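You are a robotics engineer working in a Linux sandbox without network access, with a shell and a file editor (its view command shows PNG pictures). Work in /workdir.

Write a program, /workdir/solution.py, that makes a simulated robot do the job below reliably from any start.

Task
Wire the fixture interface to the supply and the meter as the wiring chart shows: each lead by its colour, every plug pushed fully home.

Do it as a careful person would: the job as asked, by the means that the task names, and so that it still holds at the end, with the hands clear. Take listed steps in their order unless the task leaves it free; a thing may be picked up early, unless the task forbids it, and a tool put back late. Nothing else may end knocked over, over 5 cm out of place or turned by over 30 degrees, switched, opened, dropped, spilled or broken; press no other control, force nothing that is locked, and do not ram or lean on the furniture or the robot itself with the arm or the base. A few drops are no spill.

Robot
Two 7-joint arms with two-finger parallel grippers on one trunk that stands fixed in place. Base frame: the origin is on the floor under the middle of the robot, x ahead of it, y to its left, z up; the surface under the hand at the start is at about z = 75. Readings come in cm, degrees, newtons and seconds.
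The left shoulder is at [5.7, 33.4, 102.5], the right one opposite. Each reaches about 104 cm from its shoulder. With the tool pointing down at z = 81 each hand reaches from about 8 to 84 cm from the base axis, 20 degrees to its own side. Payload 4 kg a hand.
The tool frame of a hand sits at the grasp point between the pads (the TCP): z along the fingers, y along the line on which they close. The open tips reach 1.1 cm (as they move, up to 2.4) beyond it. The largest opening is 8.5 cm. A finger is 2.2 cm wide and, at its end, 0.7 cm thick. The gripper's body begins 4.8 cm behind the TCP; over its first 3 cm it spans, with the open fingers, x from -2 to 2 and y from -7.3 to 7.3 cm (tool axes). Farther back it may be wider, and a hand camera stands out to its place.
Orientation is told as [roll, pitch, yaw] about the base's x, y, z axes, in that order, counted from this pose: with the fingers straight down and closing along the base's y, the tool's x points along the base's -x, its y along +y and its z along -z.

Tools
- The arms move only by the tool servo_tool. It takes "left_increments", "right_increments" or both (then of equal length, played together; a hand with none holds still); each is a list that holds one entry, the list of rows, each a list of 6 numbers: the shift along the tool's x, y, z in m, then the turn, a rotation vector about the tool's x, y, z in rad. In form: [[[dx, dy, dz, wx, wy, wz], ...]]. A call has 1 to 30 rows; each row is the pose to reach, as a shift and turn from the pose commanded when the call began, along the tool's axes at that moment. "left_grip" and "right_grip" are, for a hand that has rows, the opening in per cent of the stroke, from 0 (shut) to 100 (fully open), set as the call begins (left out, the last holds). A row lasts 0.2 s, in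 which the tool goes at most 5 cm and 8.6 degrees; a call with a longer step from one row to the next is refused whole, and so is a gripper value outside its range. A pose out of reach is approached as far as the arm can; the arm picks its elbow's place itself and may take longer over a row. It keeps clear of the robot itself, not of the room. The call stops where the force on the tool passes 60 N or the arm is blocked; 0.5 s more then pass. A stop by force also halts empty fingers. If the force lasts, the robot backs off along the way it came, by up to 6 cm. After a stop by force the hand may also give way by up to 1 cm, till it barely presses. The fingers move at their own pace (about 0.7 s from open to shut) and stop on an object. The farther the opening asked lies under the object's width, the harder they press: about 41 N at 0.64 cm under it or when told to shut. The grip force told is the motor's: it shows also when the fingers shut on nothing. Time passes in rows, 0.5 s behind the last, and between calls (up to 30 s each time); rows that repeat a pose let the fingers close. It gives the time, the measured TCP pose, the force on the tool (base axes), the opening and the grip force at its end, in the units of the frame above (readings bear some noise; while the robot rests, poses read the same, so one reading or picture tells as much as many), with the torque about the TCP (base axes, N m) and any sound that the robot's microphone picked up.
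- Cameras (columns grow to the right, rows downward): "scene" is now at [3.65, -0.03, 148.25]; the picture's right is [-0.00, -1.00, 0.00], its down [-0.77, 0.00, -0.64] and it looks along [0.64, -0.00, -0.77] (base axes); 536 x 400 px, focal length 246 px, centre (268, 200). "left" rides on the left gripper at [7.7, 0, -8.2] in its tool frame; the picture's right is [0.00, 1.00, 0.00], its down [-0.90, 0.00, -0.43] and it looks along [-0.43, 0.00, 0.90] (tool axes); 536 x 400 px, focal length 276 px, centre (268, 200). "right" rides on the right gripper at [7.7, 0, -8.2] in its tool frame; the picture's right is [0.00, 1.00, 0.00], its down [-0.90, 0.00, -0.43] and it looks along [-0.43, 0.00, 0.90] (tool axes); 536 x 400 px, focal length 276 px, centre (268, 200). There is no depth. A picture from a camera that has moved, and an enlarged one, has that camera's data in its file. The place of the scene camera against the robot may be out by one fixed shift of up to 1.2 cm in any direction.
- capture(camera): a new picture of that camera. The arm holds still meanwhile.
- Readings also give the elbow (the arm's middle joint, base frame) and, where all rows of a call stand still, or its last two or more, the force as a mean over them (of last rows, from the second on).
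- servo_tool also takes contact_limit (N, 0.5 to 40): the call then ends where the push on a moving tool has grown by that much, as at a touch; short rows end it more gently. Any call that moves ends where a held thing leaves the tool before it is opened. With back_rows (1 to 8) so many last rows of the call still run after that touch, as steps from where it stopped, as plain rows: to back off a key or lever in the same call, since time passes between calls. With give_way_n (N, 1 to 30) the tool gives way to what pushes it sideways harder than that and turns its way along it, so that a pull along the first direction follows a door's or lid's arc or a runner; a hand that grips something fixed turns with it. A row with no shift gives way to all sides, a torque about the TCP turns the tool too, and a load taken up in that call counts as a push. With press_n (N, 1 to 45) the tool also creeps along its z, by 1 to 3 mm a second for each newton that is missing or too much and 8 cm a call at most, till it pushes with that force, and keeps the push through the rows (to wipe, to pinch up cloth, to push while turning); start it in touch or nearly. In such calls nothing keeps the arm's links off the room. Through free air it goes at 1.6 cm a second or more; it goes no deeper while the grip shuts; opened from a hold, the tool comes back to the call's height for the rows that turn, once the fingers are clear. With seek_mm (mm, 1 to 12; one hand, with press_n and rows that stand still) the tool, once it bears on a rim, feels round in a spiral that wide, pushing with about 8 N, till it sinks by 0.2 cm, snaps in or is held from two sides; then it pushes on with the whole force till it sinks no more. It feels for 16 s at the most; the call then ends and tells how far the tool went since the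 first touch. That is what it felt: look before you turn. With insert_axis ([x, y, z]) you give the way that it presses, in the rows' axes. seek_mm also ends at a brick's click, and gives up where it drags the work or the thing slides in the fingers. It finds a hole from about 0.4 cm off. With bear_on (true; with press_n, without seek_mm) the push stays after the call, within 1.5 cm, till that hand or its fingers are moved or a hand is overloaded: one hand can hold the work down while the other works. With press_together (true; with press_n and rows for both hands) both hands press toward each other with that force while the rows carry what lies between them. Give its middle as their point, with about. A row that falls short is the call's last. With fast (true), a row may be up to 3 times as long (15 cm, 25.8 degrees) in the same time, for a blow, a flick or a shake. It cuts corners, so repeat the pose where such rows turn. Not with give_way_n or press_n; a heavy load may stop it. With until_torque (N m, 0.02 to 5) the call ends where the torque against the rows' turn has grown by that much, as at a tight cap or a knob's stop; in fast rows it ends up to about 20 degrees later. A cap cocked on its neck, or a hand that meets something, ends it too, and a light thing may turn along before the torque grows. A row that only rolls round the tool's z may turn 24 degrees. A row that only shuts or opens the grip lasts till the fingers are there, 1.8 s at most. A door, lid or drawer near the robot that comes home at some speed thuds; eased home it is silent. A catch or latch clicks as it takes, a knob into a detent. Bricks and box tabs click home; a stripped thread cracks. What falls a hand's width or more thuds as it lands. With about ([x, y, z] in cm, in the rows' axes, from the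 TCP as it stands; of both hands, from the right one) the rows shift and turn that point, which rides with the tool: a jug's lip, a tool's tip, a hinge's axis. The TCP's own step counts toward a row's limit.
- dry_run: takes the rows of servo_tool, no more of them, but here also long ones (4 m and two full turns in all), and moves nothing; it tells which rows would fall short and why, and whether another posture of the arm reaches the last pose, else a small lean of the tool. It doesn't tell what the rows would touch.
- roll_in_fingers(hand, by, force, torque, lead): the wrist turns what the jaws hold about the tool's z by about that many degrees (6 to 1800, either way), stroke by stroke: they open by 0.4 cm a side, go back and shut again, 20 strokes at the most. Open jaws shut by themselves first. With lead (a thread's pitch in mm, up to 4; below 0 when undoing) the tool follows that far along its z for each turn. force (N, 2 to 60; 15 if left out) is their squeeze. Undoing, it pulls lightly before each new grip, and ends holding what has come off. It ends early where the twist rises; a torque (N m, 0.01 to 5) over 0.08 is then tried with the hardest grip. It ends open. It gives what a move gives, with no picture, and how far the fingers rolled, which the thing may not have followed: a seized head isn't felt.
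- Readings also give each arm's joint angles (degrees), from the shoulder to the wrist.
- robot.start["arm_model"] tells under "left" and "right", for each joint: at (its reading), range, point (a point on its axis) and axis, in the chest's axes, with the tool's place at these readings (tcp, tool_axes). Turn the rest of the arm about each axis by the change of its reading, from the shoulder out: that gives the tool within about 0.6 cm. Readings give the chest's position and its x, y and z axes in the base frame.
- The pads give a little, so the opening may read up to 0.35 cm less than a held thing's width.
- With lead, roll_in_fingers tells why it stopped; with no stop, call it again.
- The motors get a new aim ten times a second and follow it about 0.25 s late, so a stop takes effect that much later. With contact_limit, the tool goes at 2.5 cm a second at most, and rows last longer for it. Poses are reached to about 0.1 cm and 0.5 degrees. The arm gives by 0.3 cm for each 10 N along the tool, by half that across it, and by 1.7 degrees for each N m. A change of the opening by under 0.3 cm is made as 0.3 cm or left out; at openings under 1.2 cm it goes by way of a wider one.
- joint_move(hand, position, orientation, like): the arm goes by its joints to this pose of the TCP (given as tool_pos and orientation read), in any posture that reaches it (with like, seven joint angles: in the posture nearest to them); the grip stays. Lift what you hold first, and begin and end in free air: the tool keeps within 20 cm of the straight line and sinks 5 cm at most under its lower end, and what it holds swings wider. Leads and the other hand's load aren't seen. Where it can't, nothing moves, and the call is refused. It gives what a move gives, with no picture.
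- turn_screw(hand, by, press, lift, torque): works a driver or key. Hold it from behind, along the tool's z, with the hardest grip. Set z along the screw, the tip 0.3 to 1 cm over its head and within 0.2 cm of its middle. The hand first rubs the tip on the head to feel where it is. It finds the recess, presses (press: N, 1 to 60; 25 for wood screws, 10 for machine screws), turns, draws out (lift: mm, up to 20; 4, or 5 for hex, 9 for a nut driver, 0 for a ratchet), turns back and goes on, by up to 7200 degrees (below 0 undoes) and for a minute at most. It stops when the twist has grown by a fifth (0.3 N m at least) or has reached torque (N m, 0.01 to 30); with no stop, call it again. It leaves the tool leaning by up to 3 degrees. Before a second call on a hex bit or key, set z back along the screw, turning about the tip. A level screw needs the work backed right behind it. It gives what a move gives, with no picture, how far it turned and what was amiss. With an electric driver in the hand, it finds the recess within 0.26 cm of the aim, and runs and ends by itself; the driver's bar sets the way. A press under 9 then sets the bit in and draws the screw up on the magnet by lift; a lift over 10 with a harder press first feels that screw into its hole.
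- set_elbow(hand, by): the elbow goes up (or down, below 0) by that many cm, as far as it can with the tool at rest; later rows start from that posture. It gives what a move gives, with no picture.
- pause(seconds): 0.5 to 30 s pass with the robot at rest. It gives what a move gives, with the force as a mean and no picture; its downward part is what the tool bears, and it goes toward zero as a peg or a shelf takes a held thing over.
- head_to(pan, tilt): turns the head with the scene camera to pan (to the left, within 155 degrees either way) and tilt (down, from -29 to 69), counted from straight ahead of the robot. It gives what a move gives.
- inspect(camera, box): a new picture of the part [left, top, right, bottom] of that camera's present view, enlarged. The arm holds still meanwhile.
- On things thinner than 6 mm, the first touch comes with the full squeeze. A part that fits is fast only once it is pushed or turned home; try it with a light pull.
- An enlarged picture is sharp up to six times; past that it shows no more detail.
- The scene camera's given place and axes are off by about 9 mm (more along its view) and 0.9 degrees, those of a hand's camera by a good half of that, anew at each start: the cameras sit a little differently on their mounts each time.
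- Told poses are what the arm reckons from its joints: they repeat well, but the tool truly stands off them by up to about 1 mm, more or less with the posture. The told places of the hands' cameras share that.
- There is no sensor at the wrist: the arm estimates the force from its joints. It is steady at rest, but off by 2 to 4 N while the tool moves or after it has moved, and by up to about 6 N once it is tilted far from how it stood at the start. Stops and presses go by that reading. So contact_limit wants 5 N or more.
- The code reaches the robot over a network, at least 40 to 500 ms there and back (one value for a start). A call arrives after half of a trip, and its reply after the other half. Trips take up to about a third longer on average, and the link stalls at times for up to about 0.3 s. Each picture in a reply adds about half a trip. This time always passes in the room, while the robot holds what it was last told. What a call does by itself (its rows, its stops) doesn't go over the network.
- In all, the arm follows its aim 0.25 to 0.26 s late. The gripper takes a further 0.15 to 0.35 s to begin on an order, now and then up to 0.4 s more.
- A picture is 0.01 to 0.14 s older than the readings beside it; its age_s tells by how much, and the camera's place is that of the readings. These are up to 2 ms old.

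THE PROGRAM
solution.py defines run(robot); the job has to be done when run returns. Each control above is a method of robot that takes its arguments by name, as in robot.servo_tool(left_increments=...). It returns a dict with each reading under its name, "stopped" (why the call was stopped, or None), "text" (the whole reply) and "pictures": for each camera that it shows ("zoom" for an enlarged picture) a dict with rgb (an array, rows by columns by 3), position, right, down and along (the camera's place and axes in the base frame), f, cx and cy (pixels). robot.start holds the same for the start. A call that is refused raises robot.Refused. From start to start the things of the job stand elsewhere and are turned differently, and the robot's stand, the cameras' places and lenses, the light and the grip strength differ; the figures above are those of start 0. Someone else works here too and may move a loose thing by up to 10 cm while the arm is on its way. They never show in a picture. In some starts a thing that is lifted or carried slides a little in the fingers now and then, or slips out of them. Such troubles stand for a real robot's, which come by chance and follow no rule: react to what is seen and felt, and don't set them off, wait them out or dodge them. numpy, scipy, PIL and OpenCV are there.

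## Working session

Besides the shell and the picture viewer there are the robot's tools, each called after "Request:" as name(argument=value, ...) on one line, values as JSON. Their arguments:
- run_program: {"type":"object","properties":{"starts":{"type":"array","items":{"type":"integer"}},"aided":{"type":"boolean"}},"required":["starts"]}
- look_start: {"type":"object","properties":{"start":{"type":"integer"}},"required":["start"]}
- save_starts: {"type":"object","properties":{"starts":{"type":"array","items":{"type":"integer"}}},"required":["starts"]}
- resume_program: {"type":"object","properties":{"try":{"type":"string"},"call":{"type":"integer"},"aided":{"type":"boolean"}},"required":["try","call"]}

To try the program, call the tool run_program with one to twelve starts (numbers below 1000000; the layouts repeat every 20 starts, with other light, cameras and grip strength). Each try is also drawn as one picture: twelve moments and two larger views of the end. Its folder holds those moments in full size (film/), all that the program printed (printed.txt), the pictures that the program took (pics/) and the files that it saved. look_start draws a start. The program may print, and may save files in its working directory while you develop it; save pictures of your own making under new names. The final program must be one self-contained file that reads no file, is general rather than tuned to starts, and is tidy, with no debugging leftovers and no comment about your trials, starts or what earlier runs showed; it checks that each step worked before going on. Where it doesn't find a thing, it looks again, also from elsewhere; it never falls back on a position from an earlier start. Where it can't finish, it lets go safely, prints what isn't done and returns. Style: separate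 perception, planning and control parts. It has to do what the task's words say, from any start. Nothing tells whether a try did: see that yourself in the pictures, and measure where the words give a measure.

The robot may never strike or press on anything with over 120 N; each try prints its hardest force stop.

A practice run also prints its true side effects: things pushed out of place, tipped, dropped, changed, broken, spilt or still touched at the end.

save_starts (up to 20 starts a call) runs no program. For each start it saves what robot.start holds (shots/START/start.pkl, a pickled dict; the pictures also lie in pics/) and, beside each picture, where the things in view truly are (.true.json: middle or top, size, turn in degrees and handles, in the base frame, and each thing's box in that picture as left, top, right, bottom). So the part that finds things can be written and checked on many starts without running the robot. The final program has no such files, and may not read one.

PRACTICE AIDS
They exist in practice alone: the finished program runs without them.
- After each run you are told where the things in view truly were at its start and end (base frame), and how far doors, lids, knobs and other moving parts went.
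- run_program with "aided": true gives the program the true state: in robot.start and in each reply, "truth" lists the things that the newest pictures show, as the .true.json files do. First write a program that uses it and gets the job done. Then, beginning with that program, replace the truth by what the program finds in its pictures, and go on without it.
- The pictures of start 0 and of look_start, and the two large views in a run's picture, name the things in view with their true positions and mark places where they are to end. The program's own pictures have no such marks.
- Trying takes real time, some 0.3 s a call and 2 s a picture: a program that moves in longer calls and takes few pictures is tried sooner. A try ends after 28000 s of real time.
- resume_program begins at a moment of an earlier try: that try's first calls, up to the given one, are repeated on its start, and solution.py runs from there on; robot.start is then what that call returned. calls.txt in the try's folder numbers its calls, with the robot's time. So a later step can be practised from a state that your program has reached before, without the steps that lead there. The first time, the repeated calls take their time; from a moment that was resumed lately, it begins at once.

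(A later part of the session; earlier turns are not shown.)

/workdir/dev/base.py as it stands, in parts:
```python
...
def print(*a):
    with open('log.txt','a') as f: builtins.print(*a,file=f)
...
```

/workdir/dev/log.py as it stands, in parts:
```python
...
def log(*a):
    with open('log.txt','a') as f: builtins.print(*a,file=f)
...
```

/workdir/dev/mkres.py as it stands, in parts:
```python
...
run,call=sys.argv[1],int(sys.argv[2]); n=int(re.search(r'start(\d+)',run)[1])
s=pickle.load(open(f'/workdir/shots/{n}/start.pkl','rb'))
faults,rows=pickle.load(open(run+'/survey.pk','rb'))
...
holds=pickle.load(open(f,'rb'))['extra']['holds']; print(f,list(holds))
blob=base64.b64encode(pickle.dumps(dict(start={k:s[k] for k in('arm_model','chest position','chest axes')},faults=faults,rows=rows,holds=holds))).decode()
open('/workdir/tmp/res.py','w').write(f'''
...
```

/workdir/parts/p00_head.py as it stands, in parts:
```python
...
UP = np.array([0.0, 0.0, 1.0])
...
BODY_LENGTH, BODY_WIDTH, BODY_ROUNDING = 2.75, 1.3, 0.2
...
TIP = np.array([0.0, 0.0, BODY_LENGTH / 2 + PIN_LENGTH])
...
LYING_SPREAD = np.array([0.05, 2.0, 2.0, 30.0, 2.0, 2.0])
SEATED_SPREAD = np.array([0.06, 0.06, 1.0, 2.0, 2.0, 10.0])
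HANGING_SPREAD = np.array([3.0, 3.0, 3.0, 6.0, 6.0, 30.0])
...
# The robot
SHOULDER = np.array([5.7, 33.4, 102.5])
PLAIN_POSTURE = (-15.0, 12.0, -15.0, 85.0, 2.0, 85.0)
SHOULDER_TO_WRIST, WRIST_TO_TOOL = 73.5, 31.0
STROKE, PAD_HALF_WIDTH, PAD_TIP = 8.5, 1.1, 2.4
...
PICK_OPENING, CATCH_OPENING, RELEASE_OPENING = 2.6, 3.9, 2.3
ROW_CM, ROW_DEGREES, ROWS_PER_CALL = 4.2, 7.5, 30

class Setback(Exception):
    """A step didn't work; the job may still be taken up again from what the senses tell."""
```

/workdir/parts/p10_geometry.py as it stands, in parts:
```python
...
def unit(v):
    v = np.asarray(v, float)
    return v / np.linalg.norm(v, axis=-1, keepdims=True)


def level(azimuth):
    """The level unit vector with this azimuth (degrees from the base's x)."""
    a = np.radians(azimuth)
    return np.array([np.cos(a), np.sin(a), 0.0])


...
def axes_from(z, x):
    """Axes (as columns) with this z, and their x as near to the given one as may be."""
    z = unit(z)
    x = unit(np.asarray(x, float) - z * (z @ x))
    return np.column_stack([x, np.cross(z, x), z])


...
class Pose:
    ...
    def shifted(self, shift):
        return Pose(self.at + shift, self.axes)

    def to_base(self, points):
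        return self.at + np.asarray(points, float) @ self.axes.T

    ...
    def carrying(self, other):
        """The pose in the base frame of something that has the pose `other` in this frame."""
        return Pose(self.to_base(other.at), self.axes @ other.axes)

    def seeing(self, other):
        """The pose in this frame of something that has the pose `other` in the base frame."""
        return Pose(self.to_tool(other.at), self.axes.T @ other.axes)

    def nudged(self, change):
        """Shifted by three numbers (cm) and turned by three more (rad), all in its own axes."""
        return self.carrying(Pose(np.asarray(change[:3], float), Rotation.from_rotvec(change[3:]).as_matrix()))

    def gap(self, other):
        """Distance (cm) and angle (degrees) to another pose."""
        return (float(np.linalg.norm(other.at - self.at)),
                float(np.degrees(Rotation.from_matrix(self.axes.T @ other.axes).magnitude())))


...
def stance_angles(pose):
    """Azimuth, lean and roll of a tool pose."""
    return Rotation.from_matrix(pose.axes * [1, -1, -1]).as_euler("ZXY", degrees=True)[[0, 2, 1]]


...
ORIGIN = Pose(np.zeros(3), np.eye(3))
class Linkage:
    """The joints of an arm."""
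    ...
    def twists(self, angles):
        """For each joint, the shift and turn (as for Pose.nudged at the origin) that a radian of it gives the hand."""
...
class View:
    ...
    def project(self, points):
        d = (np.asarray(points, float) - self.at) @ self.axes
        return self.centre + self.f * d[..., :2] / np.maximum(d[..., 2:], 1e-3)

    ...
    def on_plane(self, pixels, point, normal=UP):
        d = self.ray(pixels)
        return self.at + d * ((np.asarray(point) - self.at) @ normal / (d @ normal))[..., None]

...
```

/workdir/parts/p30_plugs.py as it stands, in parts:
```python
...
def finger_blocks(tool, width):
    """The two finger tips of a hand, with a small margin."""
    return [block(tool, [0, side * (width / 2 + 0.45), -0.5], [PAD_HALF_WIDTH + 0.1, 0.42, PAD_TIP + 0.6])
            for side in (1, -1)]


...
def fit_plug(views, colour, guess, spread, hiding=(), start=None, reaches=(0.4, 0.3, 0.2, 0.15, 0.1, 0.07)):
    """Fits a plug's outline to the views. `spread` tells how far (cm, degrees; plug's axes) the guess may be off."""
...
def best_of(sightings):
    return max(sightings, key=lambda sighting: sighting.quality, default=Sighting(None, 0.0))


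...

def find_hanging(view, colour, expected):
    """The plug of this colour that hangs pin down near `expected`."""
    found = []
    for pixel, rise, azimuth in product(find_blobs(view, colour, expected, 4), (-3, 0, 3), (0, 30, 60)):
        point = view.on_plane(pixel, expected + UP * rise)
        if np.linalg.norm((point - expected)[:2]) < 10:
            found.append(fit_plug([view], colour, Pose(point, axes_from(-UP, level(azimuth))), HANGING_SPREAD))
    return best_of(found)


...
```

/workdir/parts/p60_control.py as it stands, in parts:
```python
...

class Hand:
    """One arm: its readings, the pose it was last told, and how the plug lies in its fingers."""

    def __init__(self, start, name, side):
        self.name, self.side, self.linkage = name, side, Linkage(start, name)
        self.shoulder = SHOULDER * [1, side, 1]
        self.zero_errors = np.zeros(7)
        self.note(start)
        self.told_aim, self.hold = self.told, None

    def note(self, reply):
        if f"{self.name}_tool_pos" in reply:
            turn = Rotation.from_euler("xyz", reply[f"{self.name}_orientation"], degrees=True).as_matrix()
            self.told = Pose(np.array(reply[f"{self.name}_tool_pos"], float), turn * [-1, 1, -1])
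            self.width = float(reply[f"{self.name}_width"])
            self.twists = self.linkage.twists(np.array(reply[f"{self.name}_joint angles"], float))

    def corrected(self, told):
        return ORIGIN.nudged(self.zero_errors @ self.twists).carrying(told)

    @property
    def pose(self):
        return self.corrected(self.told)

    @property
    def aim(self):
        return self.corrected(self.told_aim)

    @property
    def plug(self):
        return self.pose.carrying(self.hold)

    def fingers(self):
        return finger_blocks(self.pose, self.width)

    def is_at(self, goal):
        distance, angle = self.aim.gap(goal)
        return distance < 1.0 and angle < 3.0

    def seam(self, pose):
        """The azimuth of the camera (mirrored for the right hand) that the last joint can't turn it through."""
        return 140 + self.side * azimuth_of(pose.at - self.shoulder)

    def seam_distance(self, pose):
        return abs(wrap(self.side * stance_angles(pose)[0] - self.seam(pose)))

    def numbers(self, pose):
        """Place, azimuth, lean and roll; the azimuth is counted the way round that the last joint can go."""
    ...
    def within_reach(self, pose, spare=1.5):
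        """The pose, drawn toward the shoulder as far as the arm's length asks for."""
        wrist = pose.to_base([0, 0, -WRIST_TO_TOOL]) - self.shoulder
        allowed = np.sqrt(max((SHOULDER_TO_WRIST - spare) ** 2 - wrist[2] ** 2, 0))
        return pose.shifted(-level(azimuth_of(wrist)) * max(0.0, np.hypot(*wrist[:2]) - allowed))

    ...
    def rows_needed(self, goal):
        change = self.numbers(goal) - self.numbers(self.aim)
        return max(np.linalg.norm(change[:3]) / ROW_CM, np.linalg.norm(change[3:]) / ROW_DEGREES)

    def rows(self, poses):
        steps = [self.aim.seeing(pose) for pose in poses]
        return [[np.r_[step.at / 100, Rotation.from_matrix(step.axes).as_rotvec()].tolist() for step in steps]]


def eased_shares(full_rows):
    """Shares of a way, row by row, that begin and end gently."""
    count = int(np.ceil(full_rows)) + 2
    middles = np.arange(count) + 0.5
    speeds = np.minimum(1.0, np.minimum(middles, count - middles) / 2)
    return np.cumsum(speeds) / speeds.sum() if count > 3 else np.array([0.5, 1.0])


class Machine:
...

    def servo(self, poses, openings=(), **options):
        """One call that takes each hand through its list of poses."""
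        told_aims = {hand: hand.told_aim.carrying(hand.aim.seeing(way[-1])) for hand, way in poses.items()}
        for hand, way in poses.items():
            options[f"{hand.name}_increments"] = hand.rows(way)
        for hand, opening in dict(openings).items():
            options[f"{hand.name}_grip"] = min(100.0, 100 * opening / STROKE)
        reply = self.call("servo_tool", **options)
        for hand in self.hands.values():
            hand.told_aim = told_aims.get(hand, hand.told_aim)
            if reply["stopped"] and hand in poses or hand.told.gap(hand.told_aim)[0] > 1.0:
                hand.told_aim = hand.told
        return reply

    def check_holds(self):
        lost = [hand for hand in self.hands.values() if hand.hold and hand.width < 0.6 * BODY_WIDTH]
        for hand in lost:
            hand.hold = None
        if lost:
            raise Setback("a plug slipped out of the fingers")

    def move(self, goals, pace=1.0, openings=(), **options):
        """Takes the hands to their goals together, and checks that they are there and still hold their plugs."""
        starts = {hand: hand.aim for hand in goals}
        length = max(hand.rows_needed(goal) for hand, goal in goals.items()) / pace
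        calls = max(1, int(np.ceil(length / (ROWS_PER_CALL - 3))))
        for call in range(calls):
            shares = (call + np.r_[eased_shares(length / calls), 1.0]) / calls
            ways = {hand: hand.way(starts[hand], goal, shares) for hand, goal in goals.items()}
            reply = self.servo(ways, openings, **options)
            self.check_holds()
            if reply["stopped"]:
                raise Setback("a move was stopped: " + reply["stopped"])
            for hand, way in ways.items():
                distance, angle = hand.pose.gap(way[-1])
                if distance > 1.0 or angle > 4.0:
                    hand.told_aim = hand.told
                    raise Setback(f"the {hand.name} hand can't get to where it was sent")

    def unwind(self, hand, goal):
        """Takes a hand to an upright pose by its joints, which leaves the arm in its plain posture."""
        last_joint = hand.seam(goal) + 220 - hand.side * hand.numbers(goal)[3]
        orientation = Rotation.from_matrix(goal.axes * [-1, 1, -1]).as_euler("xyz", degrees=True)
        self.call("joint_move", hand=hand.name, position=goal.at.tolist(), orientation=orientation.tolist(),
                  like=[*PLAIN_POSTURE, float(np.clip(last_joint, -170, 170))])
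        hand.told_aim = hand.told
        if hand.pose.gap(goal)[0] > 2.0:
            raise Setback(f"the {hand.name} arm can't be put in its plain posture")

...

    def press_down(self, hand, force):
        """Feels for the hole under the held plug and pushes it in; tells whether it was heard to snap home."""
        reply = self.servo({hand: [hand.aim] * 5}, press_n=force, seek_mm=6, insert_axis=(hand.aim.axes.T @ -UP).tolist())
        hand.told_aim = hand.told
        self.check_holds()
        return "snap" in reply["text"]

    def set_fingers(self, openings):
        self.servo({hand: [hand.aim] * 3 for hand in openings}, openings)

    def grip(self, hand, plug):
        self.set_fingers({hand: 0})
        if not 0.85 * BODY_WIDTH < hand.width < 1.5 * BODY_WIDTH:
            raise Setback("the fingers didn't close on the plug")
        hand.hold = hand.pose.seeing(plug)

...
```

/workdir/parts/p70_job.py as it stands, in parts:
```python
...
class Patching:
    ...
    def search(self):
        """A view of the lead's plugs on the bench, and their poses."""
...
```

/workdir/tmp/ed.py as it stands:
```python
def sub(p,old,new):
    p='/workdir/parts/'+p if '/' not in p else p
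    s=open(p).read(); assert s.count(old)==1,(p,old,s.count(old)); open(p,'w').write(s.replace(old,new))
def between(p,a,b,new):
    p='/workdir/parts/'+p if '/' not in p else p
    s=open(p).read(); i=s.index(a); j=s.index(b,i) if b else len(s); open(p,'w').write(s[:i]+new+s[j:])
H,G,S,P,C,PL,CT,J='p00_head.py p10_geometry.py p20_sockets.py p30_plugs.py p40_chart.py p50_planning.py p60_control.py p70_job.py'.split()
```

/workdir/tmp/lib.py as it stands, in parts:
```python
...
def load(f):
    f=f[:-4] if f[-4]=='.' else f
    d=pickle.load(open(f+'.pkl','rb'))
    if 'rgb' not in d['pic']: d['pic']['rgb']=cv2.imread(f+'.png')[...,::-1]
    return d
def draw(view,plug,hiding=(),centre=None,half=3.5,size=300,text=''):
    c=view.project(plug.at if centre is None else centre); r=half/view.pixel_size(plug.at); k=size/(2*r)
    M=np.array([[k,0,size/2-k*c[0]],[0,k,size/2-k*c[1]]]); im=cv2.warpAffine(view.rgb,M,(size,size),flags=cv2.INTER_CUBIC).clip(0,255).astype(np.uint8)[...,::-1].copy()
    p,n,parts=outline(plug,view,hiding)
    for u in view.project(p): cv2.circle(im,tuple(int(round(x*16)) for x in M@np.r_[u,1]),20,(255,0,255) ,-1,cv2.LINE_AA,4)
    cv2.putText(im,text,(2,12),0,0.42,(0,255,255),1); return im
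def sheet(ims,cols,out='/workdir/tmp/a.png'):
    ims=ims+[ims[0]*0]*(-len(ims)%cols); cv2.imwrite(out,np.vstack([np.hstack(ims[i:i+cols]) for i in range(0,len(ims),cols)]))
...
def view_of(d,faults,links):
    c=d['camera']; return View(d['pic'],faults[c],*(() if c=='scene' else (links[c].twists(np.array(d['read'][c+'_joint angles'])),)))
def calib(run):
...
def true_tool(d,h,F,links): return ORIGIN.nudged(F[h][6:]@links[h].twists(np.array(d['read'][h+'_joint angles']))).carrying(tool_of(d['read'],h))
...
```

View /workdir/tmp/a.png

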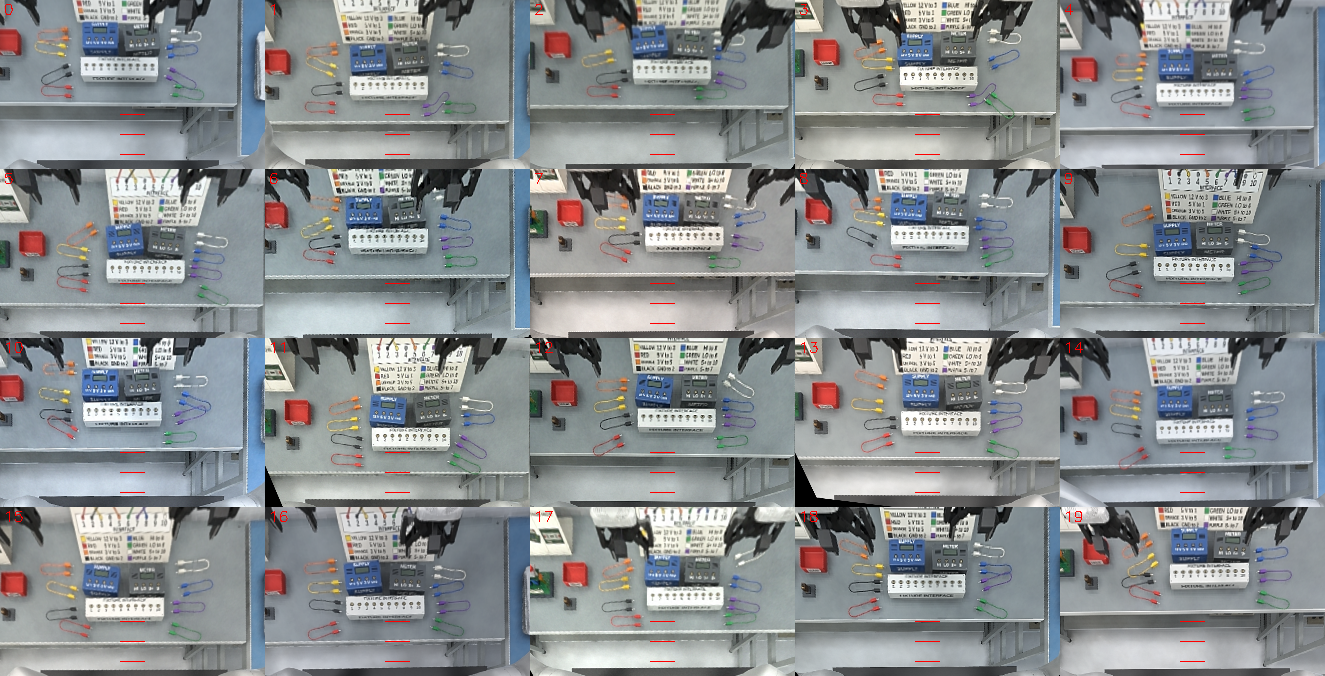

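```bash
cd /workdir; cp -r parts tmp/parts_v2; python - <<'E'
import pickle,numpy as np
print({tuple(np.round(pickle.load(open(f'shots/{n}/start.pkl','rb'))['chest position'],0)) for n in range(20)})
exec(open('/workdir/tmp/ed.py').read())
between(CT,'class Hand:','    def seam(self','''class Hand:
    """One arm: its readings, and how the plug lies in its fingers."""

    def __init__(self, start, name, side):
        self.name, self.side, self.linkage = name, side, Linkage(start, name)
        self.shoulder = self.linkage.points[1]
        self.zero_errors, self.hold = np.zeros(7), None
        self.note(start)

    def note(self, reply):
        if f"{self.name}_tool_pos" in reply:
            turn = Rotation.from_euler("xyz", reply[f"{self.name}_orientation"], degrees=True).as_matrix()
            self.told = Pose(np.array(reply[f"{self.name}_tool_pos"], float), turn * [-1, 1, -1])
            self.width, self.push = float(reply[f"{self.name}_width"]), float(reply[f"{self.name}_force"][2])
            self.elbow = np.array(reply[f"{self.name}_elbow"], float)
            self.twists = self.linkage.twists(np.array(reply[f"{self.name}_joint angles"], float))

    @property
    def pose(self):
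        return ORIGIN.nudged(self.zero_errors @ self.twists).carrying(self.told)

    @property
    def plug(self):
        return self.pose.carrying(self.hold)

    def fingers(self):
        return finger_blocks(self.pose, self.width)

    def is_at(self, goal, slack=1.0):
        distance, angle = self.pose.gap(goal)
        return distance < slack and angle < 4 * slack

    def elbow_drop(self):
        """How far the elbow has swung down from its highest place: in cm, and in degrees."""
        arm = unit(self.pose.to_base([0, 0, -WRIST_TO_TOOL]) - self.shoulder)
        bend = np.cross(arm, np.cross(self.elbow - self.shoulder, arm))
        highest = np.linalg.norm(bend) * np.hypot(*arm[:2])
        return float(highest - bend[2]), float(np.degrees(np.arccos(np.clip(bend[2] / highest, -1, 1))))

''')
between(CT,'    def servo(self','    def check_holds','''    def servo(self, poses, openings=(), **options):
        """One call that takes each hand through its list of poses."""
        for hand, way in poses.items():
            options[f"{hand.name}_increments"] = hand.rows(way)
        for hand, opening in dict(openings).items():
            options[f"{hand.name}_grip"] = min(100.0, 100 * opening / STROKE)
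        reply = self.call("servo_tool", **options)
        self.check_holds()
        return reply

''')
between(CT,'    def move(self','    def unwind','''    def travel(self, goals, pace, openings=(), **options):
        """Takes the hands toward their goals together; gives the last reply."""
        starts = {hand: hand.pose for hand in goals}
        length = max(hand.rows_needed(goal) for hand, goal in goals.items()) / pace
        calls = max(1, int(np.ceil(length / (ROWS_PER_CALL - 3))))
        for call in range(calls):
            shares = (call + np.r_[eased_shares(length / calls), 1.0]) / calls
            ways = {hand: hand.way(starts[hand], goal, shares) for hand, goal in goals.items()}
            reply = self.servo(ways, openings, **options)
            if reply["stopped"] or not all(hand.is_at(way[-1]) for hand, way in ways.items()):
                break
        return reply

    def move(self, goals, pace=1.0, openings=(), slack=1.0, **options):
        """Takes the hands to their goals, or within `slack` of them, and keeps the elbows up and out of the way."""
        for allowed in (1.0, slack):
            stopped = self.travel(goals, pace, openings, **options)["stopped"]
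            if stopped:
                raise Setback("a move was stopped: " + stopped)
            late = [hand for hand, goal in goals.items() if not hand.is_at(hand.within_reach(goal, 0.7), allowed)]
            for hand in self.hands.values() if late else goals:
                drop, swing = hand.elbow_drop()
                if swing > (10 if late else 22):
                    self.call("set_elbow", hand=hand.name, by=drop + 1)
            if not late:
                return
        raise Setback(f"the {late[0].name} hand can't get to where it was sent")

''')
sub(CT,'''        hand.told_aim = hand.told
        if hand.pose.gap(goal)[0] > 2.0:''','''        if not hand.is_at(goal, 2.0):''')
between(CT,'    def press_down','    def set_fingers','''    def press_down(self, hand):
        """Feels for the hole under the held plug and pushes it in; tells whether it was heard to snap home."""
        reply = self.servo({hand: [hand.pose] * 5}, press_n=PUSH, seek_mm=6, about=hand.hold.to_base(TIP).tolist(),
                           insert_axis=(hand.pose.axes.T @ -UP).tolist())
        if not reply["stopped"]:
            raise Setback("the pin didn't find its socket")
        return "snap" in reply["text"]

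    def rock_down(self, hand, socket):
        """Pushes on a plug that sticks in its socket and rocks it meanwhile; tells whether it snapped home."""
        start, idle, sunk = hand.pose, hand.push, 0.0
        pivot, aim = Pose(socket - UP * 0.4, axes_from(UP, level(stance_angles(start)[0]))), start

        def step_to(goal):
            """The arm gives under the push, so each step counts from the last aim."""
            return self.servo({hand: [hand.pose.carrying(aim.seeing(goal))] * 3})["text"], goal

        for tilt in ROCKING:
            sunk += np.clip((PUSH - 2 - (hand.push - idle)) / ARM_STIFFNESS, -0.5, 0.6)
            text, aim = step_to(pivot.nudged([0, 0, -sunk, *np.radians(tilt), 0]).carrying(pivot.seeing(start)))
            if "snap" in text:
                break
        step_to(start.shifted(UP * (hand.pose.at[2] - start.at[2] - 0.1)))
        return "snap" in text

''')
sub(CT,'''        self.set_fingers({hand: 0})
        if not''','''        self.set_fingers({hand: 0})
        if not''')
s=open('parts/'+CT).read().replace('.aim','.pose'); open('parts/'+CT,'w').write(s)
s=open('parts/'+J).read().replace('.aim','.pose'); open('parts/'+J,'w').write(s)
sub(H,'SHOULDER = np.array([5.7, 33.4, 102.5])\n','')
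sub(H,'ROW_CM, ROW','''PUSH, ARM_STIFFNESS = 24.0, 25.0
ROCKING = [(0, 0)] * 2 + [(0, -2), (0, -4), (2, -2.5), (2.5, 0), (2, 2.5), (0, 4), (-2, 2.5), (-2.5, 0), (-2, -2.5),
                          (0, -6), (0, 0), (0, 6), (0, 0)]
ROW_CM, ROW''')
sub(H,'SEATED_SPREAD =','PROPPED_SPREAD = np.array([0.6, 2.0, 2.0, 30.0, 15.0, 15.0])\nSEATED_SPREAD =')
sub(P,'def find_hanging(','''def find_resting(views, colour, plug, height, hiding):
    """A lying plug seen from near by: flat on the bench or, if that fits clearly better, propped up on a cord."""
    axes = axes_from(plug.axes[:, 2] * [1, 1, 0], UP)

    def raised(rise):
        return Pose(views[0].on_plane(views[0].project(plug.at), UP * (height + BODY_WIDTH / 2 + rise)), axes)

    flat = fit_plug(views, colour, raised(0), LYING_SPREAD, hiding)
    if flat.quality > 0.85:
        return flat
    propped = best_of(fit_plug(views, colour, raised(rise).nudged(np.radians([0, 0, 0, 0, pitch, roll])),
                               PROPPED_SPREAD, hiding)
                      for rise, pitch, roll in product((0.3, 0.9), (-15, 0, 15), (-20, 0, 20)))
    return propped if propped.quality > flat.quality + 0.1 else flat


def find_hanging(''')
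E
ls runs/022_start2/*blue_pickup*.png | head -20; cat tmp/lib.py | head -60
```

```text
{(np.float64(0.0), np.float64(-0.0), np.float64(102.0))}
runs/022_start2/366_blue_pickup_right.png
runs/022_start2/368_blue_pickup_right.png
runs/022_start2/415_blue_pickup_right.png
runs/022_start2/417_blue_pickup_right.png
runs/022_start2/429_blue_pickup_right.png
runs/022_start2/441_blue_pickup_right.png
runs/022_start2/456_blue_pickup_right.png
runs/022_start2/458_blue_pickup_right.png
runs/022_start2/470_blue_pickup_right.png
runs/022_start2/482_blue_pickup_right.png
runs/022_start2/484_blue_pickup_right.png
runs/022_start2/496_blue_pickup_right.png
runs/022_start2/508_blue_pickup_right.png
runs/022_start2/510_blue_pickup_right.png
runs/022_start2/522_blue_pickup_right.png
runs/022_start2/534_blue_pickup_right.png
runs/022_start2/536_blue_pickup_right.png
runs/022_start2/549_blue_pickup_right.png
import sys,pickle,time,glob,json,os
for f in sorted(glob.glob('/workdir/parts/p*.py')): exec(open(f).read())
np.set_printoptions(suppress=True,precision=2,linewidth=200)
def load(f):
    f=f[:-4] if f[-4]=='.' else f
    d=pickle.load(open(f+'.pkl','rb'))
    if 'rgb' not in d['pic']: d['pic']['rgb']=cv2.imread(f+'.png')[...,::-1]
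    return d
def draw(view,plug,hiding=(),centre=None,half=3.5,size=300,text=''):
    c=view.project(plug.at if centre is None else centre); r=half/view.pixel_size(plug.at); k=size/(2*r)
    M=np.array([[k,0,size/2-k*c[0]],[0,k,size/2-k*c[1]]]); im=cv2.warpAffine(view.rgb,M,(size,size),flags=cv2.INTER_CUBIC).clip(0,255).astype(np.uint8)[...,::-1].copy()
    p,n,parts=outline(plug,view,hiding)
    for u in view.project(p): cv2.circle(im,tuple(int(round(x*16)) for x in M@np.r_[u,1]),20,(255,0,255) ,-1,cv2.LINE_AA,4)
    cv2.putText(im,text,(2,12),0,0.42,(0,255,255),1); return im
def sheet(ims,cols,out='/workdir/tmp/a.png'):
    ims=ims+[ims[0]*0]*(-len(ims)%cols); cv2.imwrite(out,np.vstack([np.hstack(ims[i:i+cols]) for i in range(0,len(ims),cols)]))
def tool_of(read,h): return Pose(np.array(read[h+'_tool_pos']),Rotation.from_euler('xyz',read[h+'_orientation'],degrees=True).as_matrix()*[-1,1,-1])
def start_of(run): return pickle.load(open(f"/workdir/shots/{int(run.split('start')[1].split('/')[0])%20}/start.pkl",'rb'))
def view_of(d,faults,links):
    c=d['camera']; return View(d['pic'],faults[c],*(() if c=='scene' else (links[c].twists(np.array(d['read'][c+'_joint angles'])),)))
def calib(run):
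    st=start_of(run); links={h:Linkage(st,h) for h in('left','right')}
    mounts,rr=pickle.load(open(run+'/survey.pk','rb')); rows={k:Row(m,h,c) for k,m,h,c in rr}
    if len(mounts['left'])==13: return rows,mounts,links
    F={c:np.r_[m,np.zeros(7)] for c,m in mounts.items()}; sight=[]
    for f in sorted(glob.glob(run+'/0[0-2]*__*.pkl'))[1:]:
        d=load(f); v=view_of(d,F,links); i,p=match_sockets(v,all_sockets(rows),1.0)
        if len(i)>=8: sight.append((d['camera'],v,i,p))
    t=time.time(); rows,F,miss=adjust(rows,F,sight); print(run,'adjust %.1fs miss %.3f'%(time.time()-t,miss),[(r.middle,round(float(r.heading),2)) for r in rows.values()])
    return rows,F,links
def true_tool(d,h,F,links): return ORIGIN.nudged(F[h][6:]@links[h].twists(np.array(d['read'][h+'_joint angles']))).carrying(tool_of(d['read'],h))
def angle_between(a,b): return float(np.degrees(np.arccos(np.clip(unit(a)@unit(b),-1,1))))
```

```bash
cd /workdir; cat > tmp/t8.py <<'E'
exec(open('tmp/lib.py').read())
run='runs/022_start2'; rows,F,links=calib(run); ims=[]; log=open(run+'/log.txt').read().split('\n')
for ns in ((366,368),(415,417),(429,),(441,),(456,458),(470,)):
    i=next(i for i,l in enumerate(log) if l.startswith(f'{ns[0]} PIC')); l=[l for l in log[:i] if 'PICKS' in l][-1]
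    at=np.array([float(x) for x in re.findall(r'-?\d+\.\d*',l.split('array(')[1])[:2]]+[75.65]) if (re:=__import__('re')) else 0
    cands=[(np.array([float(x) for x in m[1].split()]),float(m[2])) for l in log[:i] if (m:=re.search(r'find_lying blue \S+ \[([^]]*)\] tilt \S+ az (\S+)',l))][-3:]
    p,az=min(cands,key=lambda c:np.linalg.norm(c[0]-at)); plug=Pose(p,axes_from(level(az),UP))
    for n in ns:
        d=load(f'{run}/{n}_blue_pickup_right.png'); v=view_of(d,F,links); hid=finger_blocks(true_tool(d,'right',F,links),d['read']['right_width'])
        t=time.time(); s=find_resting([v],'blue',plug,75.0,hid); plug=s.pose
        T=min([t for t in d['truth'] if t['name']=='blue patch plug'],key=lambda t:np.linalg.norm(t['centre']-plug.at))
        print(n,'q%.2f'%s.quality,plug.to_base([0,0,.29]),T['centre'],T['tilt'],'%.0f'%np.degrees(np.arccos(-plug.axes[2,2])),'%.1fs'%(time.time()-t)); ims.append(draw(v,plug,hid,text=str(n),size=260))
sheet(ims,5)
E
python tmp/t8.py
```

```text
366 q0.91 [ 68.16 -28.66  75.65] [68.1, -28.7, 75.6] 90 90 0.0s
368 q0.87 [ 68.16 -28.64  75.65] [68.1, -28.7, 75.6] 90 90 0.0s
415 q0.76 [ 54.27 -27.39  75.65] [54.3, -28.0, 75.6] 90 90 0.1s
417 q0.78 [ 54.25 -27.39  75.66] [54.3, -28.0, 75.6] 90 90 0.1s
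429 q0.93 [ 54.22 -30.6   76.55] [54.2, -30.7, 76.3] 103 99 0.1s
441 q0.90 [ 54.26 -30.66  76.42] [54.2, -30.7, 76.3] 103 94 0.1s
456 q0.80 [ 54.28 -27.38  75.65] [54.3, -28.0, 75.6] 90 90 0.1s
458 q0.74 [ 54.26 -27.4   75.66] [54.3, -28.0, 75.6] 90 90 0.1s
470 q0.91 [ 54.24 -30.68  76.37] [54.2, -30.7, 76.2] 100 100 0.1s
```

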